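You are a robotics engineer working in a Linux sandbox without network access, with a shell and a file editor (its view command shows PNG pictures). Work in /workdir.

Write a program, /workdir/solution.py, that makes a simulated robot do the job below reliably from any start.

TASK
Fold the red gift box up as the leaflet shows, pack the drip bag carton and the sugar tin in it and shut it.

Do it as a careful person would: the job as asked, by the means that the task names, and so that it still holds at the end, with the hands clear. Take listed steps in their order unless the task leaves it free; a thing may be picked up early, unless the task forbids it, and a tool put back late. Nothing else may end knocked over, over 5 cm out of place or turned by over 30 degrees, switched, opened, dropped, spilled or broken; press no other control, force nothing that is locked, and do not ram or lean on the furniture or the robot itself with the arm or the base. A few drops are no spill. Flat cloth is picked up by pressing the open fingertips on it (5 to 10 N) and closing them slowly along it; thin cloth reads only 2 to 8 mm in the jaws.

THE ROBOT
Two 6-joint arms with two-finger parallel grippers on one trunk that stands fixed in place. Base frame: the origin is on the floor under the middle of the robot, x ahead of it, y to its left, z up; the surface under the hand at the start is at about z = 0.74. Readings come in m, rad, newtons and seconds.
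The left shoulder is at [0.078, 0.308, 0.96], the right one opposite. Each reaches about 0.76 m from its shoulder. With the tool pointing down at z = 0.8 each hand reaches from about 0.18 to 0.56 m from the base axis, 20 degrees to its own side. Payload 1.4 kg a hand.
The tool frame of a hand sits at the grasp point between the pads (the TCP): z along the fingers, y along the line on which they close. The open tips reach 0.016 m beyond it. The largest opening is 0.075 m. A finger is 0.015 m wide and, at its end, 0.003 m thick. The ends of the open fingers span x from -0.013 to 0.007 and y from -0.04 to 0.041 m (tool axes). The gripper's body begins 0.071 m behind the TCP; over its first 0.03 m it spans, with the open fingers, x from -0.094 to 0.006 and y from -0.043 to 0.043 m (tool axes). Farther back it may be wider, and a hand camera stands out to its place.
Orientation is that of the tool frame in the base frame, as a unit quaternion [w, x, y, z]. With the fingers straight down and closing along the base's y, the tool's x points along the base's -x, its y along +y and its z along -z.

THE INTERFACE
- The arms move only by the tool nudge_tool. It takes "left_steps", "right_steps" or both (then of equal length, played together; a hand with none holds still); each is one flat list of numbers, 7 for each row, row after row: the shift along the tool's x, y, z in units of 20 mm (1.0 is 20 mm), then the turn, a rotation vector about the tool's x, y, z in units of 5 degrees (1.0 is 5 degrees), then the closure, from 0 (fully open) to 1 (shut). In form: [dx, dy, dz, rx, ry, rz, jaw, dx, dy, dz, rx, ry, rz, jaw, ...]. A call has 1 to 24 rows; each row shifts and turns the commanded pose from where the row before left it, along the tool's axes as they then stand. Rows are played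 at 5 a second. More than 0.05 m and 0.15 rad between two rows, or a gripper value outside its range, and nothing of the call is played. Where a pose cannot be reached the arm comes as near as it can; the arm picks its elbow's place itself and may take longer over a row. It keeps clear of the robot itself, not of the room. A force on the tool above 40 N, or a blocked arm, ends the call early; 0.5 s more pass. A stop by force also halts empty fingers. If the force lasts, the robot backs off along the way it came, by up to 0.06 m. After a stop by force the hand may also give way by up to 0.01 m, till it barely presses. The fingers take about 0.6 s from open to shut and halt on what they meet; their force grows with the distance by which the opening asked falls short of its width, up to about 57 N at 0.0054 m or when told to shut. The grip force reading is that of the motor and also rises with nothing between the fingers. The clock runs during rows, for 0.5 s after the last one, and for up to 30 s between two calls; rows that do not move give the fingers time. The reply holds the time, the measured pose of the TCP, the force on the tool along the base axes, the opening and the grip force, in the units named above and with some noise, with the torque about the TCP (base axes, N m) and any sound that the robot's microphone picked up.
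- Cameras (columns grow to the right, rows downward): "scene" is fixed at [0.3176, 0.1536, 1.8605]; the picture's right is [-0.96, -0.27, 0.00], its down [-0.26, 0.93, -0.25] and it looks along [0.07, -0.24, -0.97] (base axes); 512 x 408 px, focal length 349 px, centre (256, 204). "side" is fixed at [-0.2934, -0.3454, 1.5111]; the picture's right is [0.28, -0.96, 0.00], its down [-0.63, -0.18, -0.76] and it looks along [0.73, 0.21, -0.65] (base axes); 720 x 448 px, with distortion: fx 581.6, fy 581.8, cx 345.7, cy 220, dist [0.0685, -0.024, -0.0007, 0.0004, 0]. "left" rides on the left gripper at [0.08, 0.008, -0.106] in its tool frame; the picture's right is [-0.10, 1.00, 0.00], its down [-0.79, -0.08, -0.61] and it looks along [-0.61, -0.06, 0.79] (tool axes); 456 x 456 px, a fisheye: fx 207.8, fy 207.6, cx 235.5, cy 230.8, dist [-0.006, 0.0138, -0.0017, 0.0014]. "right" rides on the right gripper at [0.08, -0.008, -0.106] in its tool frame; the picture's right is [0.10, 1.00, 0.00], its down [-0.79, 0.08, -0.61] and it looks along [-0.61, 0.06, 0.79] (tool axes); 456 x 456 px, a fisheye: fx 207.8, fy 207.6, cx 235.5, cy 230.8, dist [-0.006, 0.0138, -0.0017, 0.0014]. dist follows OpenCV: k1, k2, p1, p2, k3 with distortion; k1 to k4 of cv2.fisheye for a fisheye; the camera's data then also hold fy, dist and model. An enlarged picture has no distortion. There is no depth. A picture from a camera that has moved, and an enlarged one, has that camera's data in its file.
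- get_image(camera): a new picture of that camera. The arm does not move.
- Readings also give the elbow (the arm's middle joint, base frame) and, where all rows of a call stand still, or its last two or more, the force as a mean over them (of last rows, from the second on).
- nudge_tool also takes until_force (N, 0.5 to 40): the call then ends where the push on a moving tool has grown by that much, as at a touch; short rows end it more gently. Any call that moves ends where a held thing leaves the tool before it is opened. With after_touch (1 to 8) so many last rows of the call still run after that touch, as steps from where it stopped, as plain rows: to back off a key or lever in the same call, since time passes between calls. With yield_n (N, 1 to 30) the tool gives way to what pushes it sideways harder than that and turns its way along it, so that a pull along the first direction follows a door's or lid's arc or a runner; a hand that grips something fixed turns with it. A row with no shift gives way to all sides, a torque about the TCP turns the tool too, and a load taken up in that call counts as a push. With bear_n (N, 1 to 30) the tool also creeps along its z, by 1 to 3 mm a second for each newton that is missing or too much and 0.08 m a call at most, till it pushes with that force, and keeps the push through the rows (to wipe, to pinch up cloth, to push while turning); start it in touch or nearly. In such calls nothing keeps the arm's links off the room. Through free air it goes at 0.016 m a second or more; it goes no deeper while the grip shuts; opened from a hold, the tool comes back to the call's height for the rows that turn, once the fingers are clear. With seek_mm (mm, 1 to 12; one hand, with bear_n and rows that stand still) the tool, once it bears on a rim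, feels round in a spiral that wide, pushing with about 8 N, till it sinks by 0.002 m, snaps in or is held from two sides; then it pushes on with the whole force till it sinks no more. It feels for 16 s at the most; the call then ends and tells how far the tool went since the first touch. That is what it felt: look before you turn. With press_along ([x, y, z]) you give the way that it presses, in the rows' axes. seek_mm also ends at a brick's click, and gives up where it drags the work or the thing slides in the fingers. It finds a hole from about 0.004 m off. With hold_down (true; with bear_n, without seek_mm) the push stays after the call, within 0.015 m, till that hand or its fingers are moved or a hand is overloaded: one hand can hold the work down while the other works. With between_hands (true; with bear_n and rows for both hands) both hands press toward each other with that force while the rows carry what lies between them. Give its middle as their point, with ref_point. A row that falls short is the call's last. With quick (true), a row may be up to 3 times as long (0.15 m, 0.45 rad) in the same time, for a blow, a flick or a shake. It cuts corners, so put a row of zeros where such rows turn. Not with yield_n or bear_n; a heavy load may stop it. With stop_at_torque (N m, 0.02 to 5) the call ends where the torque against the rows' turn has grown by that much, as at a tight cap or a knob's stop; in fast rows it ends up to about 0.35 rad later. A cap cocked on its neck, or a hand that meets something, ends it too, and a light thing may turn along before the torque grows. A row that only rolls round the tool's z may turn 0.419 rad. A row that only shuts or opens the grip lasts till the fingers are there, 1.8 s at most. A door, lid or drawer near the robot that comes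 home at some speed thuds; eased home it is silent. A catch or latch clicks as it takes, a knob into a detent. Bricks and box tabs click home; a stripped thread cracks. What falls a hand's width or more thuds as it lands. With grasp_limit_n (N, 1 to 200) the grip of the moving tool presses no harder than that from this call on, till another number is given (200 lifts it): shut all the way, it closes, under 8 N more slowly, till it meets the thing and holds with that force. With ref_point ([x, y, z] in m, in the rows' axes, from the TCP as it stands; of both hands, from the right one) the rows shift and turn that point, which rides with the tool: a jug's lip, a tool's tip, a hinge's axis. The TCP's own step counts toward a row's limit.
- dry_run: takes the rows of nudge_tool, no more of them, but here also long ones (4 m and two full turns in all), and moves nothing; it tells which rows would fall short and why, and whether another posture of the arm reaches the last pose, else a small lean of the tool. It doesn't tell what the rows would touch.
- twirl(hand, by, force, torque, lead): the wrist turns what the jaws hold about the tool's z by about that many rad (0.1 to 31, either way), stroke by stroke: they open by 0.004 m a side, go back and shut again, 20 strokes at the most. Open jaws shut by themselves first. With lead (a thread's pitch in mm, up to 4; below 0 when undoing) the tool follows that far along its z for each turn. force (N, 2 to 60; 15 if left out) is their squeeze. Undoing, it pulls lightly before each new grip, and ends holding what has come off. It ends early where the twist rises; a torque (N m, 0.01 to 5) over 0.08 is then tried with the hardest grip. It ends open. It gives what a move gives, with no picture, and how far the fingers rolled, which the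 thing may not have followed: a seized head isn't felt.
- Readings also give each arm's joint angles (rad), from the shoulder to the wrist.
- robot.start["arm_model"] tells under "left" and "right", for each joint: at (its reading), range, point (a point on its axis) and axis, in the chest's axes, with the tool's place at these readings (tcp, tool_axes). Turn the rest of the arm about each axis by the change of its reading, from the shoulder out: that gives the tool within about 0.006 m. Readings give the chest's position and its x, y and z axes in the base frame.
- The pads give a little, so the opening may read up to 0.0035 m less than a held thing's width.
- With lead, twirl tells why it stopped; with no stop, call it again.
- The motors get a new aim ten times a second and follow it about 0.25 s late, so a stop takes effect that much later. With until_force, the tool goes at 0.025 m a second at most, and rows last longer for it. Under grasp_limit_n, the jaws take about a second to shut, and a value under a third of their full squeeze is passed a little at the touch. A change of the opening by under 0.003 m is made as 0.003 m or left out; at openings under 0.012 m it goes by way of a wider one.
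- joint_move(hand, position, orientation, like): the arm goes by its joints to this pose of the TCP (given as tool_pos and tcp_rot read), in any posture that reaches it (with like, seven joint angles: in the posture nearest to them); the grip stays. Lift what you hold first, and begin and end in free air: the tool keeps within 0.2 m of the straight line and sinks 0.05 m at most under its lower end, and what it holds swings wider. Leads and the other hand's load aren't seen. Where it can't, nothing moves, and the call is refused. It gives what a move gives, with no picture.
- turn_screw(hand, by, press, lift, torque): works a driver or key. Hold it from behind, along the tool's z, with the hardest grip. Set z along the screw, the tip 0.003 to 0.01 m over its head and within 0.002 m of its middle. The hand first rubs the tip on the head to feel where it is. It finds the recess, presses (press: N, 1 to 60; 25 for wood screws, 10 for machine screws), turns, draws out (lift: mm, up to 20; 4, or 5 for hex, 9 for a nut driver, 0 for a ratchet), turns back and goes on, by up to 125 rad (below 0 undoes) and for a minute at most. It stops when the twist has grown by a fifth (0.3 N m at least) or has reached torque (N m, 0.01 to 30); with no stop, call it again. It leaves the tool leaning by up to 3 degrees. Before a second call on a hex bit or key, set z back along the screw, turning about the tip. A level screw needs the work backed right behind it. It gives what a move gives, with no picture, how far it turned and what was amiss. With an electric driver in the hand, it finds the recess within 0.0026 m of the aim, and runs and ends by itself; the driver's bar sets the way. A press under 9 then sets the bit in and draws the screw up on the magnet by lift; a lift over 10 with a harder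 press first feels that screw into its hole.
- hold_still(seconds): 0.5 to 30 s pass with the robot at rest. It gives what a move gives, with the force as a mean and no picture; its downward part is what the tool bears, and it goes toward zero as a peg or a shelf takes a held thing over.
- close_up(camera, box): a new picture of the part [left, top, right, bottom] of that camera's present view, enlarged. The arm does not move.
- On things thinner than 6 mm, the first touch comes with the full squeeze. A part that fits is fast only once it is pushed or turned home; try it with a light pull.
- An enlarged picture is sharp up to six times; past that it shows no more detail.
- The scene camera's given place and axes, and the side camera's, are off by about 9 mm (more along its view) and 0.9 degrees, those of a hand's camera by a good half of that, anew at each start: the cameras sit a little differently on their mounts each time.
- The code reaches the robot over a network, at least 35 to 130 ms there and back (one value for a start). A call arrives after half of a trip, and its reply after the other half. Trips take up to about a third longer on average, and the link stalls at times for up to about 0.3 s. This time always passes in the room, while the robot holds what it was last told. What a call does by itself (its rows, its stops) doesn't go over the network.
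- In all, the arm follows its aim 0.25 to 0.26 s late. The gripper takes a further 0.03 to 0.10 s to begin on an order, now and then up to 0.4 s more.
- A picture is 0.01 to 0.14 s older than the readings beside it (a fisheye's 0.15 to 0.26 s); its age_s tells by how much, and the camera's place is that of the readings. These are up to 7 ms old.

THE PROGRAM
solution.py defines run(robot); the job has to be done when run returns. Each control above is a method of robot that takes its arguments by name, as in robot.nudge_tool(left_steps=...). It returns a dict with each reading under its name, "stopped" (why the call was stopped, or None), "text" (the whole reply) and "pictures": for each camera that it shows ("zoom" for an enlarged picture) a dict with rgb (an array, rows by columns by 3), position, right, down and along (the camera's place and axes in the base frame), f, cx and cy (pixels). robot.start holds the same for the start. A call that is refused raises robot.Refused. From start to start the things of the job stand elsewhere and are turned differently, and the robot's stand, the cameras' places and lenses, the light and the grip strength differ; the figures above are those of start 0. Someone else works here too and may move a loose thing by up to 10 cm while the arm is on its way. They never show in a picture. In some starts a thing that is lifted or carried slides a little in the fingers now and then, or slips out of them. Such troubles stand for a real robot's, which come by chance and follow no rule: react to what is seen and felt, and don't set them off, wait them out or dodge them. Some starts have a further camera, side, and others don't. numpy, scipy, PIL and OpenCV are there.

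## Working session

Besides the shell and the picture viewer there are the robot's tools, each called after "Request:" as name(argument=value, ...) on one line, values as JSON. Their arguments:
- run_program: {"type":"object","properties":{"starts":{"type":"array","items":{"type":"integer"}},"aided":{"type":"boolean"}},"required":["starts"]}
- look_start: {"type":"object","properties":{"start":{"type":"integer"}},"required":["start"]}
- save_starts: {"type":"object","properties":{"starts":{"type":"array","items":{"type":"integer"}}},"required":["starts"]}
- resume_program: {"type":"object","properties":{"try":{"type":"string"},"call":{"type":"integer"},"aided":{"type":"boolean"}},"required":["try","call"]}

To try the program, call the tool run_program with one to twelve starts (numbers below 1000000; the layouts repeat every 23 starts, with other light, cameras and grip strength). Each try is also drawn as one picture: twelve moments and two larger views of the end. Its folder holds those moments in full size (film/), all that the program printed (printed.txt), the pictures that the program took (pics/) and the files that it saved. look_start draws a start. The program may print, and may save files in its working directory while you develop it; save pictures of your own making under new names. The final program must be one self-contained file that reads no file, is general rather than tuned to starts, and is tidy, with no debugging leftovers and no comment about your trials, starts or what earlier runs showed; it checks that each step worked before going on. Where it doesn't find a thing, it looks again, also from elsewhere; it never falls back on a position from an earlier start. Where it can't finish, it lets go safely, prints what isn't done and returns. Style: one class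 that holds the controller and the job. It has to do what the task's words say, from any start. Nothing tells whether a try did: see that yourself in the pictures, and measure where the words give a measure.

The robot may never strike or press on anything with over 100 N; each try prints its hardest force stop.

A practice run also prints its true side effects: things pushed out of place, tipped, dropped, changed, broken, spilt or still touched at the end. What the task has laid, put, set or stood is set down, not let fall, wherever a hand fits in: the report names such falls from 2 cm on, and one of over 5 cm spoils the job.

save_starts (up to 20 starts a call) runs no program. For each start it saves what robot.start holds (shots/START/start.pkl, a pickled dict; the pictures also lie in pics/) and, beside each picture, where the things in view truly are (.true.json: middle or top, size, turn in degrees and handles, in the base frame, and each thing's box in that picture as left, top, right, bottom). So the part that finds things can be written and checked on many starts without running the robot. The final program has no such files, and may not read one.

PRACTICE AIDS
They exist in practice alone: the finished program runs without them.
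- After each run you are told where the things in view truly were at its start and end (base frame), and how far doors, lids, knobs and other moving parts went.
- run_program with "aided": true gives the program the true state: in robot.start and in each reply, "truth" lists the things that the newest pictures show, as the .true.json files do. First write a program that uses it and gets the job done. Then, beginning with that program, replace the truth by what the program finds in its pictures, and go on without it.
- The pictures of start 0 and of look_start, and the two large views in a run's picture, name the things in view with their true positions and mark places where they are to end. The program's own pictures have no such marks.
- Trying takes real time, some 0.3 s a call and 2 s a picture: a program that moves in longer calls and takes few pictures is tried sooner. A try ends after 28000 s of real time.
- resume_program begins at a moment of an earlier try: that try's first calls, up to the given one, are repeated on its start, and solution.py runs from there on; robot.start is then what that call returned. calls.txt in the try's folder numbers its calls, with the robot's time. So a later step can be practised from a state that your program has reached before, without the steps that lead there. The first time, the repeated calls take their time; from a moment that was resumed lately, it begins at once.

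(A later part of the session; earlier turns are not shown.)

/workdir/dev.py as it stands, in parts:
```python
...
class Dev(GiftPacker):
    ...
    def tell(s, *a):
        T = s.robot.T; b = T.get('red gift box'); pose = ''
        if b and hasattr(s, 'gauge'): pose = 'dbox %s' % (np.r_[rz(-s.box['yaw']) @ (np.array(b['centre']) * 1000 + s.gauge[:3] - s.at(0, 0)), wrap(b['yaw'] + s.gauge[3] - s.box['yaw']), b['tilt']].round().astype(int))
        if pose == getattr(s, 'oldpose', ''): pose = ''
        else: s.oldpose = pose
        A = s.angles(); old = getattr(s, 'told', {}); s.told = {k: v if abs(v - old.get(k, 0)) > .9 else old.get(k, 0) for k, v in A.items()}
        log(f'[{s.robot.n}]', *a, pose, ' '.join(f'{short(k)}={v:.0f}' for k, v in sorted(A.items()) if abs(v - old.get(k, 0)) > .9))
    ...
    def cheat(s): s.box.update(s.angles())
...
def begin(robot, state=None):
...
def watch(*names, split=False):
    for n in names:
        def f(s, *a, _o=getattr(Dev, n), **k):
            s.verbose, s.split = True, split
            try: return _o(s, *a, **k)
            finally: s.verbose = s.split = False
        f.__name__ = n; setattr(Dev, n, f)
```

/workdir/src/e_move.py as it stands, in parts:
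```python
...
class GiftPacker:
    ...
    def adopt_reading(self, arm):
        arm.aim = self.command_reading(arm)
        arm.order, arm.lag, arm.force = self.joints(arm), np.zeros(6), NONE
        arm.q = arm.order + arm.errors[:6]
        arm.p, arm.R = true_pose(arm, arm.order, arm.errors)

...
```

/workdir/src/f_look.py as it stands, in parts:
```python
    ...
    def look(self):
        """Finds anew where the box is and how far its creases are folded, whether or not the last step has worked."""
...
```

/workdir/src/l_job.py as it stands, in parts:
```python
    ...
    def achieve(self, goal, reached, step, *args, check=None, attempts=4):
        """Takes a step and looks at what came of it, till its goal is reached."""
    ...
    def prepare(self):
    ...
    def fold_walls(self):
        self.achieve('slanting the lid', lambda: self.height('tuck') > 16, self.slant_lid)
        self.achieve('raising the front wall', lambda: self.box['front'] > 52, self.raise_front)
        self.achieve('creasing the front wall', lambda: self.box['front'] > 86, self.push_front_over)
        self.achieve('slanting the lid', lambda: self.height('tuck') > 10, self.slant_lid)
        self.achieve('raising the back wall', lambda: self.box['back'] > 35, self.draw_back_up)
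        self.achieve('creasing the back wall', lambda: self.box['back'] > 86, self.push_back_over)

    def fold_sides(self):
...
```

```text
truly, at the start (base frame, m): red gift box middle [0.477, -0.127, 0.731], turned -102.0 degrees; drip bag carton middle [0.622, 0.164, 0.739], turned 149.0 degrees; red gift box inside top [0.481, -0.128, 0.733], turned -102.0 degrees; sugar tin middle [0.4, -0.504, 0.739], turned 148.0 degrees; red gift box right inner wall middle [0.437, -0.311, 0.731], turned to 0.0 degrees (shut 90.0, open 0.0); red gift box right wall top middle [0.444, -0.279, 0.731], turned to 0.0 degrees (shut 90.0, open 0.0); red gift box right front ear middle [0.373, -0.221, 0.731], turned to -0.0 degrees (shut 90.0, open 0.0)
truly, at the end (base frame, m): red gift box middle [0.412, -0.002, 0.731], turned -91.0 degrees; drip bag carton middle [0.41, -0.002, 0.742], turned 89.0 degrees; red gift box inside top [0.416, -0.002, 0.733], turned -91.0 degrees; sugar tin middle [0.41, -0.002, 0.76], turned -91.0 degrees; red gift box right wall top middle [0.411, -0.092, 0.79], turned to 93.6 degrees (shut 90.0, open 0.0); red gift box left wall top middle [0.414, 0.088, 0.79], turned to 93.7 degrees (shut 90.0, open 0.0); red gift box right front ear middle [0.38, -0.092, 0.76], turned to 89.5 degrees (shut 90.0, open 0.0); red gift box right outer wall middle [0.411, -0.096, 0.761], turned to 89.5 degrees (shut 90.0, open 0.0); red gift box left front ear middle [0.383, 0.089, 0.76], turned to 89.5 degrees (shut 90.0, open 0.0); red gift box left outer wall middle [0.414, 0.091, 0.761], turned to 89.5 degrees (shut 90.0, open 0.0); red gift box right inner wall middle [0.411, -0.088, 0.761], turned to 85.7 degrees (shut 90.0, open 0.0); red gift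 box right lid wing middle [0.412, -0.083, 0.767], turned to 91.8 degrees (shut 90.0, open 0.0); red gift box right back ear middle [0.441, -0.093, 0.759], turned to 89.5 degrees (shut 90.0, open 0.0); red gift box left inner wall middle [0.414, 0.084, 0.761], turned to 85.6 degrees (shut 90.0, open 0.0); red gift box left lid wing middle [0.414, 0.079, 0.767], turned to 92.4 degrees (shut 90.0, open 0.0); red gift box left back ear middle [0.443, 0.088, 0.759], turned to 89.5 degrees (shut 90.0, open 0.0)
truly, parts that move: red gift box right inner wall turns from 90 (shut) to 0 (open) degrees: 0 at the start, 0 to 107.6 on the way, 85.7 at the end; red gift box right wall top turns from 90 (shut) to 0 (open) degrees: 0 at the start, 0 to 98.5 on the way, 93.6 at the end; red gift box right front ear turns from 90 (shut) to 0 (open) degrees: -0 at the start, -27.9 to 156.6 on the way, 89.5 at the end; red gift box right outer wall turns from 90 (shut) to 0 (open) degrees: -0 at the start, -0.2 to 90.4 on the way, 89.5 at the end; red gift box right back ear turns from 90 (shut) to 0 (open) degrees: 0 at the start, -72.6 to 159.1 on the way, 89.5 at the end; red gift box left front ear turns from 90 (shut) to 0 (open) degrees: -0 at the start, -27.9 to 152.2 on the way, 89.5 at the end; red gift box left inner wall turns from 90 (shut) to 0 (open) degrees: 0 at the start, 0 to 103.5 on the way, 85.6 at the end; red gift box left wall top turns from 90 (shut) to 0 (open) degrees: 0 at the start, 0 to 98.6 on the way, 93.7 at the end
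The box is folded, packed and shut.

start 229: the program ran to its end; ended at 1718 s after 685 calls; force stops 0; side effects: none; picture: runs/110_start229/film.png
truly, at the start (base frame, m): red gift box middle [0.458, 0.076, 0.746], turned -86.0 degrees; drip bag carton middle [0.508, 0.422, 0.753], turned -132.0 degrees; red gift box inside top [0.462, 0.076, 0.747], turned -86.0 degrees; sugar tin middle [0.518, -0.292, 0.753], turned 41.0 degrees; red gift box left front ear middle [0.369, 0.184, 0.746], turned to -0.0 degrees (shut 90.0, open 0.0); red gift box front wall middle [0.375, 0.07, 0.746], turned to 0.0 degrees (shut 90.0, open 0.0); red gift box left outer wall middle [0.45, 0.198, 0.746], turned to -0.0 degrees (shut 90.0, open 0.0); red gift box left wall top middle [0.448, 0.231, 0.746], turned to 0.0 degrees (shut 90.0, open 0.0); red gift box left inner wall middle [0.446, 0.263, 0.746], turned to 0.0 degrees (shut 90.0, open 0.0); red gift box right front ear middle [0.383, -0.043, 0.746], turned to -0.0 degrees (shut 90.0, open 0.0); red gift box left back ear middle [0.533, 0.194, 0.746], turned to 0.0 degrees (shut 90.0, open 0.0); red gift box back wall middle [0.542, 0.081, 0.746], turned to -0.0 degrees (shut 90.0, open 0.0); red gift box right outer wall middle [0.466, -0.047, 0.746], turned to -0.0 degrees (shut 90.0, open 0.0); red gift box right wall top middle [0.468, -0.08, 0.746], turned to 0.0 degrees (shut 90.0, open 0.0); red gift box left lid wing middle [0.617, 0.189, 0.746], turned to 0.0 degrees (shut 90.0, open 0.0); red gift box right back ear middle [0.547, -0.033, 0.746], turned to 0.0 degrees (shut 90.0, open 0.0)
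truly, at the end (base frame, m): red gift box middle [0.403, -0.007, 0.746], turned -90.0 degrees; drip bag carton middle [0.403, -0.013, 0.756], turned 90.0 degrees; red gift box inside top [0.407, -0.007, 0.747], turned -90.0 degrees; sugar tin middle [0.402, -0.003, 0.774], turned 90.0 degrees; red gift box right wall top middle [0.403, -0.097, 0.805], turned to 93.6 degrees (shut 90.0, open 0.0); red gift box left wall top middle [0.403, 0.083, 0.805], turned to 93.6 degrees (shut 90.0, open 0.0); red gift box right front ear middle [0.372, -0.097, 0.774], turned to 89.5 degrees (shut 90.0, open 0.0); red gift box right outer wall middle [0.403, -0.1, 0.775], turned to 89.5 degrees (shut 90.0, open 0.0); red gift box left front ear middle [0.372, 0.083, 0.774], turned to 89.5 degrees (shut 90.0, open 0.0); red gift box left outer wall middle [0.403, 0.087, 0.775], turned to 89.5 degrees (shut 90.0, open 0.0); red gift box right inner wall middle [0.403, -0.093, 0.775], turned to 85.7 degrees (shut 90.0, open 0.0); red gift box left inner wall middle [0.403, 0.079, 0.775], turned to 85.7 degrees (shut 90.0, open 0.0); red gift box right lid wing middle [0.404, -0.087, 0.781], turned to 96.0 degrees (shut 90.0, open 0.0); red gift box left lid wing middle [0.403, 0.075, 0.781], turned to 89.0 degrees (shut 90.0, open 0.0); red gift box right back ear middle [0.433, -0.097, 0.773], turned to 89.5 degrees (shut 90.0, open 0.0); red gift box left back ear middle [0.432, 0.083, 0.773], turned to 89.5 degrees (shut 90.0, open 0.0)
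truly, parts that move: red gift box left front ear turns from 90 (shut) to 0 (open) degrees: -0 at the start, -32.1 to 156.4 on the way, 89.5 at the end; red gift box front wall turns from 90 (shut) to 0 (open) degrees: 0 at the start, 0 to 147.9 on the way, 89.2 at the end; red gift box left outer wall turns from 90 (shut) to 0 (open) degrees: -0 at the start, -0.3 to 90.4 on the way, 89.5 at the end; red gift box left wall top turns from 90 (shut) to 0 (open) degrees: 0 at the start, -0.1 to 98.1 on the way, 93.6 at the end; red gift box left inner wall turns from 90 (shut) to 0 (open) degrees: 0 at the start, 0 to 107.3 on the way, 85.7 at the end; red gift box right front ear turns from 90 (shut) to 0 (open) degrees: -0 at the start, -32.1 to 158.7 on the way, 89.5 at the end; red gift box left back ear turns from 90 (shut) to 0 (open) degrees: 0 at the start, -75.2 to 153.5 on the way, 89.5 at the end; red gift box back wall turns from 90 (shut) to 0 (open) degrees: -0 at the start, -0.2 to 160 on the way, 91.2 at the end
The box is folded, packed and shut.
```

```bash
cd /workdir; cat src/i_*.py; grep -n "def turn_box" -A22 src/h_*.py;  grep -n "def pinch" -A10 src/*.py
```

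```text
    # ------------------------------------------------------------ ears and side walls

    def sided(self, arm, camera, toward, lean):
        """A turn of the right hand at the box's right side, or its mirror image for the left."""
        return self.hand(*[90 + (90 - angle) * arm.sign for angle in (camera, toward)], lean)

    def beside(self, arm, x, y, z):
        """A point of the box frame, with x toward this arm's side."""
        return self.at(-arm.sign * x, y, z)

    def expect(self, arm, **angles):
        self.box.update({f'{arm.name} {name}'.replace('_', ' '): angle for name, angle in angles.items()})

    def stand_by(self, arm, height=110):
        self.move(arm, *self.rise(arm, height), way(self.beside(arm, 200, -20, height + 10)))

    def hold_floor(self, arm, press=15, brace=0):
        p, R = self.beside(arm, 35, 8, HALF + 3), self.sided(arm, -15, -30, 37)
        self.hold_down(arm, p, R, (brace * arm.sign, 0, -press), 100)

    def ear_turn(self, arm, wall, angle=0):
        if wall == 'front':
            return self.sided(arm, -158, 3, 32)
        return self.sided(arm, *[np.interp(angle, [0, 80], ends) for ends in ((-113, -158), (-20, -48), (63, 42))])

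    def ear_is_in(self, arm, wall):
        return self.box[f'{arm.name} {wall} ear'] >= 72

    def fold_ears(self, attempt, arm):
        self.hold_floor(self.other(arm))
        for wall, sign in (('back', 1), ('front', -1)):
            if not self.ear_is_in(arm, wall):
                self.move(arm, *self.reach(arm, self.beside(arm, 115, 112 * sign, 18), self.ear_turn(arm, wall)),
                          way(self.beside(arm, 119, 65 * sign, 16), step=12))
                self.overfold(arm, f'{arm.name} {wall} ear', 36, 69 * sign, lambda a: self.ear_turn(arm, wall, a),
                              start=-5, goal=150 + 5 * attempt, force=1.5, dwell=5)

    def is_plumb(self, wall):
        """A wall that leans in is in the way of the sides' tops. One that leans out holds its ears too high."""
        return 84.5 < self.box[wall] < 90.5

    def elbow_room(self, arm):
        """How much bare table there is behind the box on an arm's side."""
        return (self.bare_table * stamp(table_grid(0), oblong(300, 200) + self.beside(arm, 330, 270, 0)[:2])).sum()

    def set_walls(self, attempt):
        """Nudges the walls upright. Each kind of nudge is corrected by what came of it the last time."""
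        arm = max(self.arms, key=self.elbow_room)
        self.hold_floor(self.other(arm))
        for wall in ('back', 'front'):
            now = self.box[wall]
            if wall in self.nudged:
                self.nudge_aims[wall, self.nudged.pop(wall)] += np.clip(87.5 - now, -2.5, 2.5)
            if self.is_plumb(wall):
                continue
            face = np.sign(88 - now)
            radius, aside, *turn = NUDGES[wall, face]

            def touching(angle, force=0.):
                return self.against(wall, angle, radius, -arm.sign * aside, self.sided(arm, *turn), force, 4, face)

            clear = touching(now - 18 * face)
            self.move(arm, *self.reach(arm, clear.p, clear.R))
            self.trace(arm, [touching(now - 5 * face)] + [touching(self.nudge_aims[wall, face], 1.2 + 1.2 * face)] * 5)
            self.move(arm, clear, way(clear.p - 80 * clear.R[:, 2], step=20))
            self.box[wall], self.nudged[wall] = 88, face

    def across_side(self, arm, x, z, lean, opening, force=(0, 0), step=7):
        """A waypoint that puts the inner finger's tip at a place in the side wall's cross section."""
        R = rz(self.box['yaw']) @ ry(-arm.sign * lean) @ tool(-90, -90, 28)
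        p = self.beside(arm, x + opening / 2 * cos(lean), -8, z - opening / 2 * sin(lean))
        return way(p, R, opening, self.along(-arm.sign * force[0], 0, force[1]), step)

    def under_side(self, arm, *angles, inset=0):
        radii = np.interp(angles, [10, 20, 35, 50], [108, 103, 99, 97]) - inset
        return [self.across_side(arm, 96 + r * cos(a), r * sin(a), 38, max(0, a - 35), (-sin(a), cos(a)))
                for a, r in zip(angles, radii)]

    def over_side(self, arm, angle, radius, push, draw=0):
        """A waypoint that bends a side's upper part to this slope, about the top of its upright outer wall."""
        x, z = 93 + radius * cos(angle) + 2 * sin(angle), 59 + radius * sin(angle) - 2 * cos(angle)
        lean, above = np.interp(angle, [180, 220, 245], [38, 24, 8]), angle < 180
        force = (draw * cos(angle) - push * sin(angle)) * above, push * cos(angle) + draw * sin(angle)
        return self.across_side(arm, x, z, lean, max((99 - x) / cos(lean), 50 * above), force, 5)

    def curl(self, arm):
        return self.box[f'{arm.name} top'] + self.box[f'{arm.name} inner']

    def slant_side(self, attempt, arm):
        self.hold_floor(self.other(arm), 21, 3)
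        self.lift_edge(arm, f'{arm.name} outer', 123, -40, -90, 28, 8.2 + min(attempt, 3))
        self.expect(arm, top=5, inner=8)

    def fold_side(self, attempt, arm):
        if self.box[f'{arm.name} outer'] < 80 or not self.clicked:
            self.clicked = False
            self.roll_side(arm)
            self.latch_side(arm)
        self.seat_side(arm)

    def roll_side(self, arm):
        self.hold_floor(self.other(arm))
        if self.box[f'{arm.name} outer'] < 30:
            self.raise_side(arm)
        if self.curl(arm) < 60:
            self.curl_side(arm)
        else:
            self.iron_side(arm)
        self.expect(arm, outer=51, top=55, inner=63)
        self.move(arm, *[self.over_side(arm, angle, 25, 5.7) for angle in (191, 206, 220)])
        self.wait(8)
        self.move(arm, *[self.over_side(arm, *point, 4, 2) for point in ((225, 32), (235, 36), (245, 36))])

    def raise_side(self, arm):
        """Scoops a slanting side up. It springs back half way."""
        above = self.across_side(arm, 235, 20, 38, 0, step=20)
        self.move(arm, *self.over(arm, above.p, above.R, 0, 70), above)
        self.move(arm, self.across_side(arm, 235, 6, 38, 0, step=12), self.across_side(arm, 208, 6, 38, 0, step=5),
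                  *self.under_side(arm, 10, 20, 35, 50, 65, 80, 92, 100, 80, 60, 45, 35))
        self.expect(arm, outer=48)

    def curl_side(self, arm):
        """Pushes a half raised side upright and bends it over the ears."""
        start = self.under_side(arm, 30)[0]
        if norm(arm.p - start.p) > 30:
            self.move(arm, *self.reach(arm, start.p + self.along(-40 * arm.sign, 0), start.R), start)
        self.move(arm, *self.under_side(arm, 35, 50, 65, 80, 92, inset=13))
        self.move(arm, *[self.over_side(arm, angle, 25, push) for angle, push in np.linspace((105, 2), (177, 4.5), 6)])

    def iron_side(self, arm):
        """Pushes a curled side upright with one finger, and presses its ridge flat with the other's pad."""
        points = [self.across_side(arm, 96 + 48 * cos(angle) - 60 * cos(38), 48 * sin(angle) + 60 * sin(38), 38, 60)
                  for angle in (32, 45, 60, 75, 90)]
        self.move(arm, *self.reach(arm, points[0].p, points[0].R, 60), *points)
        self.move(arm, *[self.across_side(arm, 73, z, 58, 44, force, 5)
                         for z, force in ((80, (-2, 0)), (54, (-3, -2)), (52, (-7, -29)))])
        self.wait(8)

    def latch_side(self, arm):
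        """Squeezes a side's tabs over their slots, and draws them in with a light grip.

        The hand is canted a little, so that the inner finger bears on the foot of the inner wall.
        """
        self.move(self.other(arm), way(force=-4 * UP, step=10))
        for cant, press in ((-3, 21), (-3, 29), (-5, 31), (0, 31)):
            self.move(arm, self.across_side(arm, 66, 11, 0, 31, (0, -3), 4), way(rest=2))
            self.move(arm, *[self.across_side(arm, x, 11, lean, gap, step=4)
                             for x, lean, gap in ((74, 0, 22), (82, 0, 14), (90, cant, 0))],
                      way(rest=5), grasp_limit_n=200)
            off = dot(self.felt(arm) - arm.p, self.along(1, 0)) * self.along(1, 0)
            for share in (1, .8, .62, .43) if self.gap(arm) < 11 else ():
                self.move(arm, way(force=-press * UP, step=8, rest=4), grasp_limit_n=share * press)
            self.move(arm, way(arm.p + off, step=12))
            if self.clicked:
                break
        self.move(arm, way(opening=30, rest=5))
        self.move(arm, way(arm.p + 64 * UP, step=12), grasp_limit_n=200)
        self.box.update(x=self.box['x'] + off[0], y=self.box['y'] + off[1])

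    def seat_side(self, arm):
        """Presses a side's tabs home by its ridge."""
        ridge = self.beside(arm, 88, 0, 61)
        self.move(arm, *self.over(arm, ridge, self.sided(arm, -130, -60, 20), 0, 85), way(ridge + 14 * UP, rest=3))
        self.settle(arm)
        self.move(arm, way(arm.p - 13 * UP, step=4), way(force=-23 * UP, step=6))
        missed = self.felt(arm)[2] < ridge[2] - 14
        self.move(arm, way(step=10), way(arm.p + 30 * UP, step=10))
        if missed or not self.clicked:
            raise Setback('the tabs are not home')
        self.latched.add(arm.name)
        self.expect(arm, outer=90, top=90, inner=90, front_ear=90, back_ear=90)
148:    def turn_box(self, attempt):
149-        """Slides the box by its front wall to where it stands between the hands, its lid away from the robot."""
150-        arm = self.hind
151-
152-        def gripped(box, opening=0, away=0., step=12):
153-            R = rz(box['yaw']) @ tool(90 + 90 * arm.sign, 90 + 90 * arm.sign, 35)
154-            return way(self.at(-25 * arm.sign, -55, 26, box) - away * R[:, 2], R, opening, step=step)
155-
156-        first, *poses = self.route(self.home, 0)
157-        above = gripped(first, 36, 70, 20)
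158-        self.move(arm, way([300, 150 * arm.sign, self.box['z'] + 250], above.R, 36),
159-                  way([*gripped(first, away=130).p[:2], self.box['z'] + 240]), above, gripped(first, 36))
160-        self.pinch(arm)
161-        self.move(arm, *map(gripped, poses))
162-        self.move(arm, way(opening=30, rest=4), gripped(poses[-1], 30, 80))
163-        self.box.update(self.home, z=self.box['z'])
164-        self.stand_by(arm)
src/h_walls.py:64:    def pinch(self, arm):
src/h_walls.py-65-        """Shuts the fingers slowly on a panel."""
src/h_walls.py-66-        self.move(arm, *[way(opening=opening) for opening in np.linspace(arm.opening, 0, 8)], way(rest=3))
src/h_walls.py-67-        if not .6 < self.gap(arm) < 4.5:
src/h_walls.py-68-            raise Setback('the fingers did not shut on one panel')
src/h_walls.py-69-
src/h_walls.py-70-    # ------------------------------------------------------------ front and back wall, with the blank lying sideways
src/h_walls.py-71-
src/h_walls.py-72-    def lengthwise(self, toward, lean):
src/h_walls.py-73-        return self.hand(90 + 90 * self.hind.sign, toward, lean)
src/h_walls.py-74-
```

View /workdir/runs/110_start208/film.png

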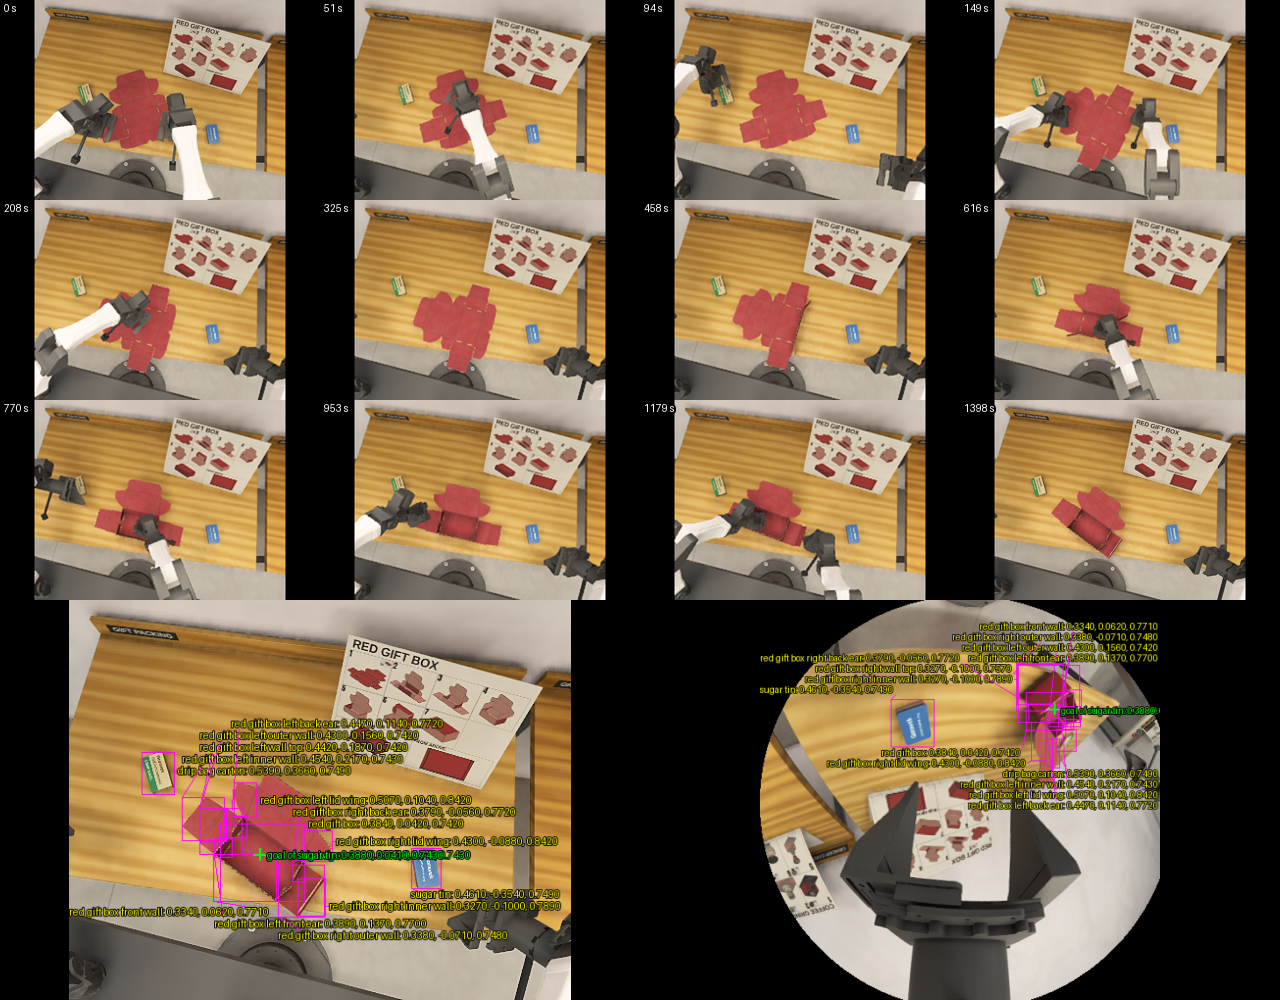

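```bash
cd /workdir && awk '{print $1,$2,$4}' runs/110_start208/calls.txt | awk '$2>780' | awk '{k=$3; if(k=="nudge_tool")k="n"; if(k=="close_up")k="C"; if(k=="get_image")k="G"; if(k=="hold_still")k="H"; if(k=="joint_move")k="J"; if(k=="H") printf "\n%s@%d H",$1,$2; else printf "%s",k}'; echo; ls runs/110_start208/pics | grep png | tail -45 | tr '\n' ' '; ls runs/110_start208/film | tr '\n' ' '
```

```text
nnnnnnnnnnnnnnn
322@824 HCCCnnnnnnnnnnnnnnnnnnnnnnn
349@885 HCCCnnnnnnnnnn
363@924 Hnnnnn
369@944 HCCCnnnnnnnn
381@987 HnnJJnnnnnnnnnnnnnnnnnnnnnnnnnnnnnnnnnnnnnnnnnnnJJ
431@1095 HCCCnnnnnnnnJJnnnnnJJ
452@1153 HCCCnnnnnnnnJJnnnnnJJ
473@1210 HCCCnnnnnnnJJnJJnJJnJJnJJnnnnnJJ
505@1274 HCCCnnnJJnJJnJJnJJnJJnnnnnJJnJnJnJnJnnnnJnJJnJJnJJnJJnnnnJnJnJnJnJJ
572@1351 HCCCnnnJJnJJnJJnJJnJJnnnnnJJ
600@1389 HCCCnnnnJJ
248_zoom.png 249_zoom.png 250_zoom.png 265_zoom.png 266_zoom.png 267_zoom.png 283_zoom.png 284_zoom.png 285_zoom.png 295_zoom.png 296_zoom.png 297_zoom.png 317_zoom.png 318_zoom.png 319_zoom.png 339_zoom.png 340_zoom.png 341_zoom.png 370_zoom.png 371_zoom.png 372_zoom.png 398_zoom.png 399_zoom.png 400_zoom.png 419_zoom.png 420_zoom.png 421_zoom.png 484_zoom.png 485_zoom.png 486_zoom.png 506_zoom.png 507_zoom.png 508_zoom.png 528_zoom.png 529_zoom.png 530_zoom.png 561_zoom.png 562_zoom.png 563_zoom.png 640_zoom.png 641_zoom.png 642_zoom.png 669_zoom.png 670_zoom.png 671_zoom.png 00_0s.png 01_51s.png 02_94s.png 03_149s.png 04_208s.png 05_325s.png 06_458s.png 07_616s.png 08_770s.png 09_953s.png 10_1179s.png 11_1398s.png 
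```

```bash
cd /workdir && python - <<'E'
import cv2,numpy as np
rows=[]
for k in (0,2):
    rows.append(np.hstack([cv2.resize(cv2.imread(f'runs/110_start208/pics/{n+k}_zoom.png'),(330,290),interpolation=cv2.INTER_AREA) for n in (419,484,506,528)]))
cv2.imwrite('v.png',np.vstack(rows))
E
sed -n 373,431p runs/110_start208/calls.txt | awk '{printf "%s@%s ",$1,$2}'
```

```text
373@953.4 374@958.2 375@961.2 376@966.6 377@971.2 378@974.4 379@977.4 380@979.2 381@987.8 382@990.5 383@991.4 384@992.2 385@993.0 386@994.4 387@996.3 388@998.9 389@1001.9 390@1003.5 391@1005.1 392@1006.7 393@1008.5 394@1010.9 395@1013.5 396@1017.1 397@1018.6 398@1020.2 399@1021.8 400@1024.0 401@1026.2 402@1029.0 403@1032.8 404@1034.3 405@1036.0 406@1037.6 407@1039.8 408@1042.0 409@1044.4 410@1048.2 411@1049.8 412@1051.4 413@1053.0 414@1055.2 415@1057.1 416@1059.0 417@1062.4 418@1063.2 419@1063.9 420@1064.7 421@1068.5 422@1071.3 423@1072.7 424@1074.3 425@1079.7 426@1082.5 427@1087.9 428@1092.5 429@1093.3 430@1094.1 431@1095.2 
```

View /workdir/v.png

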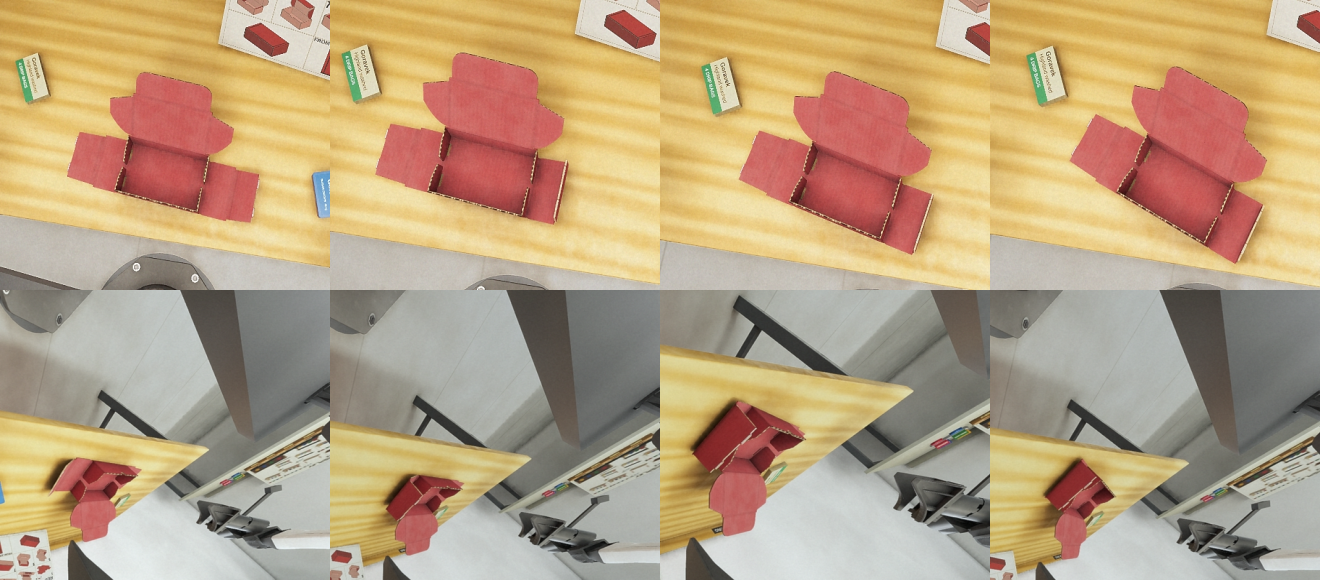

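```bash
cd /workdir && cat > main9.tmp <<'E'
watch('fold_side','let_go')
def main(robot):
    s=begin(robot); s.prepare(); s.fold_walls(); s.fold_sides(); s.tell('END t=%.0f real %.0f'%(s.reading['t'],time.time()-T0))
E
./mk - < main9.tmp
```

```text
(no output)
```

Request:
run_program(starts=[208,207], aided=true)

```text
start 208: the program ran to its end; ended at 1115 s after 433 calls; force stops 0; side effects: none; picture: runs/111_start208/film.png
truly, at the start (base frame, m): red gift box middle [0.446, -0.007, 0.742], turned -59.0 degrees; drip bag carton middle [0.507, 0.315, 0.749], turned -146.0 degrees; red gift box inside top [0.45, -0.005, 0.743], turned -59.0 degrees; sugar tin middle [0.461, -0.354, 0.749], turned -160.0 degrees; red gift box left inner wall middle [0.348, 0.154, 0.742], turned to 0.0 degrees (shut 90.0, open 0.0); red gift box left wall top middle [0.365, 0.127, 0.742], turned to 0.0 degrees (shut 90.0, open 0.0); red gift box left front ear middle [0.317, 0.048, 0.742], turned to -0.0 degrees (shut 90.0, open 0.0); red gift box left outer wall middle [0.382, 0.098, 0.742], turned to -0.0 degrees (shut 90.0, open 0.0); red gift box right front ear middle [0.435, -0.146, 0.742], turned to -0.0 degrees (shut 90.0, open 0.0); red gift box front wall middle [0.375, -0.05, 0.742], turned to 0.0 degrees (shut 90.0, open 0.0); red gift box left back ear middle [0.457, 0.133, 0.742], turned to 0.0 degrees (shut 90.0, open 0.0); red gift box right outer wall middle [0.51, -0.112, 0.742], turned to -0.0 degrees (shut 90.0, open 0.0); red gift box right wall top middle [0.527, -0.14, 0.742], turned to 0.0 degrees (shut 90.0, open 0.0); red gift box right inner wall middle [0.544, -0.168, 0.742], turned to 0.0 degrees (shut 90.0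, open 0.0); red gift box back wall middle [0.518, 0.037, 0.742], turned to -0.0 degrees (shut 90.0, open 0.0); red gift box left lid wing middle [0.534, 0.168, 0.742], turned to 0.0 degrees (shut 90.0, open 0.0)
truly, at the end (base frame, m): red gift box middle [0.408, -0.005, 0.742], turned -88.0 degrees; drip bag carton middle [0.541, 0.365, 0.749], turned -146.0 degrees; red gift box inside top [0.412, -0.005, 0.743], turned -88.0 degrees; sugar tin middle [0.461, -0.354, 0.749], turned -160.0 degrees; red gift box right lid wing middle [0.496, -0.106, 0.844], turned to 0.1 degrees (shut 90.0, open 0.0); red gift box right wall top middle [0.41, -0.095, 0.801], turned to 93.6 degrees (shut 90.0, open 0.0); red gift box left lid wing middle [0.49, 0.101, 0.844], turned to 0.1 degrees (shut 90.0, open 0.0); red gift box left wall top middle [0.405, 0.086, 0.801], turned to 93.5 degrees (shut 90.0, open 0.0); red gift box right front ear middle [0.379, -0.096, 0.77], turned to 89.5 degrees (shut 90.0, open 0.0); red gift box right outer wall middle [0.41, -0.098, 0.772], turned to 89.5 degrees (shut 90.0, open 0.0); red gift box right inner wall middle [0.41, -0.091, 0.771], turned to 85.7 degrees (shut 90.0, open 0.0); red gift box left front ear middle [0.375, 0.085, 0.77], turned to 89.5 degrees (shut 90.0, open 0.0); red gift box left outer wall middle [0.405, 0.089, 0.772], turned to 89.5 degrees (shut 90.0, open 0.0); red gift box right back ear middle [0.441, -0.094, 0.77], turned to 89.5 degrees (shut 90.0, open 0.0); red gift box left inner wall middle [0.405, 0.082, 0.772], turned to 85.8 degrees (shut 90.0, open 0.0); red gift box left back ear middle [0.436, 0.086, 0.77], turned to 89.5 degrees (shut 90.0, open 0.0)
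truly, parts that move: red gift box left inner wall turns from 90 (shut) to 0 (open) degrees: 0 at the start, 0 to 106.3 on the way, 85.8 at the end; red gift box left wall top turns from 90 (shut) to 0 (open) degrees: 0 at the start, 0 to 98.6 on the way, 93.5 at the end; red gift box left front ear turns from 90 (shut) to 0 (open) degrees: -0 at the start, -27.9 to 156.3 on the way, 89.5 at the end; red gift box left outer wall turns from 90 (shut) to 0 (open) degrees: -0 at the start, -0.3 to 90.4 on the way, 89.5 at the end; red gift box right front ear turns from 90 (shut) to 0 (open) degrees: -0 at the start, -27.9 to 154.9 on the way, 89.5 at the end; red gift box front wall turns from 90 (shut) to 0 (open) degrees: 0 at the start, 0 to 146.8 on the way, 89.4 at the end; red gift box left back ear turns from 90 (shut) to 0 (open) degrees: 0 at the start, -77.2 to 151.7 on the way, 89.5 at the end; red gift box right outer wall turns from 90 (shut) to 0 (open) degrees: -0 at the start, -0.1 to 90.4 on the way, 89.5 at the end

start 207: the program ran to its end; ended at 1112 s after 432 calls; force stops 0; side effects: none; picture: runs/111_start207/film.png
truly, at the start (base frame, m): red gift box middle [0.478, -0.076, 0.733], turned -97.0 degrees; drip bag carton middle [0.609, 0.228, 0.74], turned 20.0 degrees; red gift box inside top [0.482, -0.077, 0.734], turned -97.0 degrees; sugar tin middle [0.293, -0.398, 0.74], turned -60.0 degrees; red gift box right front ear middle [0.382, -0.179, 0.733], turned to -0.0 degrees (shut 90.0, open 0.0); red gift box right inner wall middle [0.454, -0.263, 0.733], turned to 0.0 degrees (shut 90.0, open 0.0); red gift box right wall top middle [0.458, -0.231, 0.733], turned to 0.0 degrees (shut 90.0, open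 0.0); red gift box right outer wall middle [0.462, -0.198, 0.733], turned to -0.0 degrees (shut 90.0, open 0.0); red gift box front wall middle [0.396, -0.066, 0.733], turned to 0.0 degrees (shut 90.0, open 0.0); red gift box right back ear middle [0.545, -0.2, 0.733], turned to 0.0 degrees (shut 90.0, open 0.0); red gift box back wall middle [0.561, -0.087, 0.733], turned to -0.0 degrees (shut 90.0, open 0.0); red gift box left front ear middle [0.411, 0.047, 0.733], turned to -0.0 degrees (shut 90.0, open 0.0); red gift box right lid wing middle [0.629, -0.2, 0.733], turned to 0.0 degrees (shut 90.0, open 0.0); red gift box left outer wall middle [0.494, 0.046, 0.733], turned to -0.0 degrees (shut 90.0, open 0.0); red gift box left inner wall middle [0.502, 0.11, 0.733], turned to 0.0 degrees (shut 90.0, open 0.0); leaflet middle [0.64, -0.488, 0.864], turned -119.0 degrees
truly, at the end (base frame, m): red gift box middle [0.416, -0.003, 0.733], turned -90.0 degrees; drip bag carton middle [0.532, 0.357, 0.74], turned 20.0 degrees; red gift box inside top [0.42, -0.003, 0.734], turned -90.0 degrees; sugar tin middle [0.293, -0.398, 0.74], turned -60.0 degrees; leaflet middle [0.64, -0.488, 0.864], turned -119.0 degrees; red gift box right lid wing middle [0.503, -0.106, 0.835], turned to 0.1 degrees (shut 90.0, open 0.0); red gift box left lid wing middle [0.501, 0.101, 0.835], turned to 0.2 degrees (shut 90.0, open 0.0); red gift box right wall top middle [0.417, -0.093, 0.792], turned to 93.6 degrees (shut 90.0, open 0.0); red gift box left wall top middle [0.416, 0.087, 0.791], turned to 93.7 degrees (shut 90.0, open 0.0); red gift box right front ear middle [0.387, -0.093, 0.761], turned to 89.5 degrees (shut 90.0, open 0.0); red gift box left front ear middle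 [0.385, 0.087, 0.761], turned to 89.5 degrees (shut 90.0, open 0.0); red gift box right outer wall middle [0.417, -0.096, 0.762], turned to 89.5 degrees (shut 90.0, open 0.0); red gift box left outer wall middle [0.416, 0.091, 0.762], turned to 89.5 degrees (shut 90.0, open 0.0); red gift box right inner wall middle [0.417, -0.089, 0.762], turned to 85.7 degrees (shut 90.0, open 0.0); red gift box left inner wall middle [0.416, 0.084, 0.762], turned to 85.6 degrees (shut 90.0, open 0.0); red gift box right back ear middle [0.448, -0.093, 0.761], turned to 89.5 degrees (shut 90.0, open 0.0)
truly, parts that move: red gift box right front ear turns from 90 (shut) to 0 (open) degrees: -0 at the start, -27.9 to 158.9 on the way, 89.5 at the end; red gift box right inner wall turns from 90 (shut) to 0 (open) degrees: 0 at the start, 0 to 107.6 on the way, 85.7 at the end; red gift box right wall top turns from 90 (shut) to 0 (open) degrees: 0 at the start, 0 to 98.5 on the way, 93.6 at the end; red gift box right outer wall turns from 90 (shut) to 0 (open) degrees: -0 at the start, -0.2 to 90.4 on the way, 89.5 at the end; red gift box front wall turns from 90 (shut) to 0 (open) degrees: 0 at the start, 0 to 146.6 on the way, 89.4 at the end; red gift box right back ear turns from 90 (shut) to 0 (open) degrees: 0 at the start, -75.2 to 152.2 on the way, 89.5 at the end; red gift box back wall turns from 90 (shut) to 0 (open) degrees: -0 at the start, -0.2 to 160.1 on the way, 89.3 at the end; red gift box left front ear turns from 90 (shut) to 0 (open) degrees: -0 at the start, -27.9 to 156.2 on the way, 89.5 at the end
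```

```bash
cd /workdir && grep -B1 '>> fold_side' runs/111_start208/log.txt | cut -c1-100; sed -n '/>> fold_side/,/>> slant_side/p' runs/111_start208/log.txt | sed 's/  */ /g; s/\[ /[/g' | head -24 | cut -c1-130
```

```text
[347]  dbox [ 1 -1  0  0  0] RI=10 RT=4
>> fold_side 
--
[399]  dbox [ 1 -2  0 -1  0] LI=8 LT=7
>> fold_side 
>> fold_side 
[349] l [-35 8 4] e[1 -5 1] F[0 1 -17] o0 
[350] r [235 -8 20] e[0 -2 0] F[-1 1 -1] o0 
[352] r [177 -8 57] e[2 0 3] F[-4 2 -4] o0 RI=14 RO=38 RT=7
[353] r [116 -8 66] e[1 3 4] F[-3 2 -4] o57 RI=16 RO=85 RT=9
[354] r [88 -8 47] e[2 2 -1] F[-1 0 -6] o50 RI=30 RO=88 RT=72
[355] r [86 -8 39] e[0 2 4] F[-2 2 -8] o29 RFE=89 RI=31 RT=98
[356] dwell 
[357] r [87 -8 26] e[-4 -1 0] F[1 0 -3] o22 RBE=89 RI=61
[358] l [-35 8 4] e[0 -4 0] F[1 1 -5] o0 
[359] r [82 -8 11] e[0 -3 -1] F[0 0 0] o29 
[360] r [90 -8 11] e[-1 -1 2] F[1 0 0] o9 dbox [1 1 1 0 0] RI=107 RO=90 RT=73
[361] r [90 -8 11] e[-2 -2 0] F[0 0 -20] o9 dbox [1 1 0 0 0] RI=105 RT=76
 HEARD 362 heard: click, click
[362] r [90 -8 11] e[-2 -2 -1] F[0 0 -20] o9 RI=101 RT=80
[363] r [90 -8 11] e[-2 -2 -1] F[0 0 -20] o9 
[364] r [90 -8 11] e[-2 -1 -3] F[0 0 -19] o10 
[365] r [89 -8 11] e[2 -1 -3] F[0 -1 2] o9 
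[366] r [89 -8 11] e[1 0 0] F[0 0 0] o30 RI=100
[367] r [89 -8 75] e[2 0 1] F[0 0 0] o30 
[368] r [88 0 75] e[6 -1 -1] F[-1 0 -1] o0 dbox [2 1 0 0 0] 
[369] r [88 0 75] e[6 -1 -1] F[-1 0 -1] o0 
[370] r [84 1 76] e[2 -1 1] F[-1 0 -1] o0 
[371] r [86 1 75] e[4 0 0] F[0 0 -1] o0 
```

```bash
cd /workdir && cat > main10.tmp <<'E'
watch('fold_side','let_go')
def main(robot):
    s=begin(robot,'111_start208/c347'); s.robot.n=369
    for a in s.arms: s.adopt_reading(a)
    s.cheat(); s.look(); s.tell('start')
    s.achieve('right side', lambda: 'right' in s.latched, s.fold_side, s.right, attempts=1)
E
./mk - < main10.tmp
```

```text
(no output)
```

Request:
resume_program(try="110_start208", call=369, aided=true)

```text
start 208: the program ran to its end; ended at 1110 s after 65 calls; force stops 0; side effects: none; picture: runs/112_start208/film.png
truly, at the start (base frame, m): red gift box middle [0.446, -0.007, 0.742], turned -59.0 degrees; drip bag carton middle [0.507, 0.315, 0.749], turned -146.0 degrees; red gift box inside top [0.45, -0.005, 0.743], turned -59.0 degrees; sugar tin middle [0.461, -0.354, 0.749], turned -160.0 degrees; red gift box left inner wall middle [0.348, 0.154, 0.742], turned to 0.0 degrees (shut 90.0, open 0.0); red gift box left wall top middle [0.365, 0.127, 0.742], turned to 0.0 degrees (shut 90.0, open 0.0); red gift box left front ear middle [0.317, 0.048, 0.742], turned to -0.0 degrees (shut 90.0, open 0.0); red gift box left outer wall middle [0.382, 0.098, 0.742], turned to -0.0 degrees (shut 90.0, open 0.0); red gift box right front ear middle [0.435, -0.146, 0.742], turned to -0.0 degrees (shut 90.0, open 0.0); red gift box front wall middle [0.375, -0.05, 0.742], turned to 0.0 degrees (shut 90.0, open 0.0); red gift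 box left back ear middle [0.457, 0.133, 0.742], turned to 0.0 degrees (shut 90.0, open 0.0); red gift box right outer wall middle [0.51, -0.112, 0.742], turned to -0.0 degrees (shut 90.0, open 0.0); red gift box right wall top middle [0.527, -0.14, 0.742], turned to 0.0 degrees (shut 90.0, open 0.0); red gift box right inner wall middle [0.544, -0.168, 0.742], turned to 0.0 degrees (shut 90.0, open 0.0); red gift box back wall middle [0.518, 0.037, 0.742], turned to -0.0 degrees (shut 90.0, open 0.0); red gift box left lid wing middle [0.534, 0.168, 0.742], turned to 0.0 degrees (shut 90.0, open 0.0)
truly, at the end (base frame, m): red gift box middle [0.409, 0.005, 0.742], turned -89.0 degrees; drip bag carton middle [0.539, 0.366, 0.749], turned -146.0 degrees; red gift box inside top [0.413, 0.005, 0.743], turned -89.0 degrees; sugar tin middle [0.461, -0.354, 0.749], turned -160.0 degrees; red gift box left inner wall middle [0.404, 0.193, 0.743], turned to -0.0 degrees (shut 90.0, open 0.0); red gift box right wall top middle [0.412, -0.125, 0.792], turned to 34.7 degrees (shut 90.0, open 0.0); red gift box left wall top middle [0.405, 0.161, 0.742], turned to -0.0 degrees (shut 90.0, open 0.0); red gift box right inner wall middle [0.411, -0.097, 0.801], turned to 80.8 degrees (shut 90.0, open 0.0); red gift box left lid wing middle [0.494, 0.111, 0.843], turned to 0.1 degrees (shut 90.0, open 0.0); red gift box right lid wing middle [0.5, -0.096, 0.843], turned to -0.1 degrees (shut 90.0, open 0.0); red gift box right outer wall middle [0.412, -0.106, 0.765], turned to 51.8 degrees (shut 90.0, open 0.0); red gift box left outer wall middle [0.406, 0.128, 0.742], turned to 0.4 degrees (shut 90.0, open 0.0); red gift box right front ear middle [0.38, -0.086, 0.77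], turned to 89.6 degrees (shut 90.0, open 0.0); red gift box left front ear middle [0.376, 0.094, 0.77], turned to 91.1 degrees (shut 90.0, open 0.0); red gift box left back ear middle [0.438, 0.096, 0.771], turned to 90.0 degrees (shut 90.0, open 0.0); red gift box right back ear middle [0.442, -0.084, 0.771], turned to 89.2 degrees (shut 90.0, open 0.0)
truly, parts that move: red gift box left inner wall turns from 90 (shut) to 0 (open) degrees: 0 at the start, 0 to 0 on the way, -0 at the end; red gift box left wall top turns from 90 (shut) to 0 (open) degrees: 0 at the start, 0 to 0 on the way, -0 at the end; red gift box left front ear turns from 90 (shut) to 0 (open) degrees: -0 at the start, -50.5 to 156.3 on the way, 91.1 at the end; red gift box left outer wall turns from 90 (shut) to 0 (open) degrees: -0 at the start, -0.1 to 0.9 on the way, 0.4 at the end; red gift box right front ear turns from 90 (shut) to 0 (open) degrees: -0 at the start, -50.5 to 157.8 on the way, 89.6 at the end; red gift box front wall turns from 90 (shut) to 0 (open) degrees: 0 at the start, 0 to 152.6 on the way, 89.2 at the end; red gift box left back ear turns from 90 (shut) to 0 (open) degrees: 0 at the start, -75.1 to 154.4 on the way, 90 at the end; red gift box right outer wall turns from 90 (shut) to 0 (open) degrees: -0 at the start, -0.1 to 90.5 on the way, 51.8 at the end
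right side: the tabs are not home
```

```bash
cd /workdir && cat runs/112_start208/log.txt | sed 's/  */ /g; s/\[ /[/g' | grep -E "=|STOP|HEARD" | cut -c1-210 | head -50
```

```text
[375] start dbox [1 -1 0 0 0] LBE=90 RFE=92 RI=33 RT=1
[377] l [-35 8 4] e[1 -2 0] F[0 1 -16] o0 front=89
[380] r [177 -8 57] e[-3 0 2] F[0 0 0] o0 RO=30
[381] r [116 -8 66] e[-3 6 6] F[-1 -1 -1] o57 RI=45 RO=78 RT=6
[382] r [88 -8 47] e[0 3 -2] F[2 -2 -2] o50 RI=98 RO=88 RT=12
[383] r [86 -8 39] e[-2 0 1] F[0 0 -4] o29 RFE=89 RI=127 RO=87 RT=9
[385] r [87 -8 26] e[-5 -5 -3] F[1 0 -2] o24 RBE=90 RI=136 RO=90 RT=20
[387] r [82 -8 11] e[-3 -4 -2] F[0 0 0] o31 RI=138 RT=16
[388] r [90 -8 11] e[-1 -4 -1] F[1 0 1] o8 dbox [2 0 1 0 0] RI=122 RT=57
[389] r [90 -8 11] e[-2 -3 -3] F[0 0 -19] o9 dbox [2 0 0 0 0] RI=120 RT=60
[391] r [90 -8 11] e[-4 -2 -2] F[0 0 -20] o9 RI=119
[392] r [90 -8 11] e[-3 -2 -5] F[1 -1 -18] o9 RT=61
[394] r [82 -8 11] e[-2 -2 -3] F[1 -1 2] o31 RI=112 RO=89 RT=45
[395] r [90 -8 11] e[-3 -2 -1] F[1 0 1] o8 dbox [1 0 1 0 1] RI=122 RO=90 RT=58
[396] r [90 -8 11] e[-3 -5 -6] F[1 -1 -25] o9 dbox [1 0 0 0 0] RI=120 RT=60
[398] r [90 -8 11] e[-2 -5 -8] F[1 -1 -25] o9 RI=118 RT=61
[399] r [90 -8 11] e[-3 -4 -8] F[1 -1 -24] o10 RI=115 RT=65
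[401] r [82 -8 11] e[-1 -3 -2] F[1 0 2] o31 RI=111 RO=89 RT=47
[402] r [90 -8 11] e[-2 -2 -1] F[1 0 1] o9 dbox [1 1 1 0 1] RI=121 RO=90 RT=58
[403] r [90 -8 11] e[-4 -5 -7] F[1 -1 -27] o9 dbox [0 1 0 0 0] RI=120 RT=60
[405] r [90 -8 11] e[-4 -5 -7] F[1 -1 -27] o10 RI=118 RT=61
[408] r [82 -8 11] e[-1 -2 -2] F[1 0 2] o31 dbox [0 1 0 0 0] RI=112 RO=89 RT=47
[409] r [90 -8 11] e[0 -1 -2] F[0 0 1] o8 dbox [1 1 0 0 0] RI=122 RO=90 RT=57
[410] r [90 -8 11] e[-3 -3 -6] F[1 -1 -28] o8 dbox [1 0 0 0 0] RI=120 RT=60
[412] r [90 -8 11] e[-3 -3 -6] F[1 -1 -28] o9 RI=119 RT=61
[415] r [90 -8 11] e[1 -3 -6] F[1 -2 4] o30 RI=117 RT=52
[416] r [90 -8 75] e[-1 1 1] F[0 0 0] o30 RBE=89 RI=81 RO=52 RT=36
[421] r [87 1 63] e[-1 -2 -3] F[1 0 -22] o0 RI=86 RT=35
[422] r [87 1 93] e[-1 1 0] F[0 0 0] o0 RI=81
```

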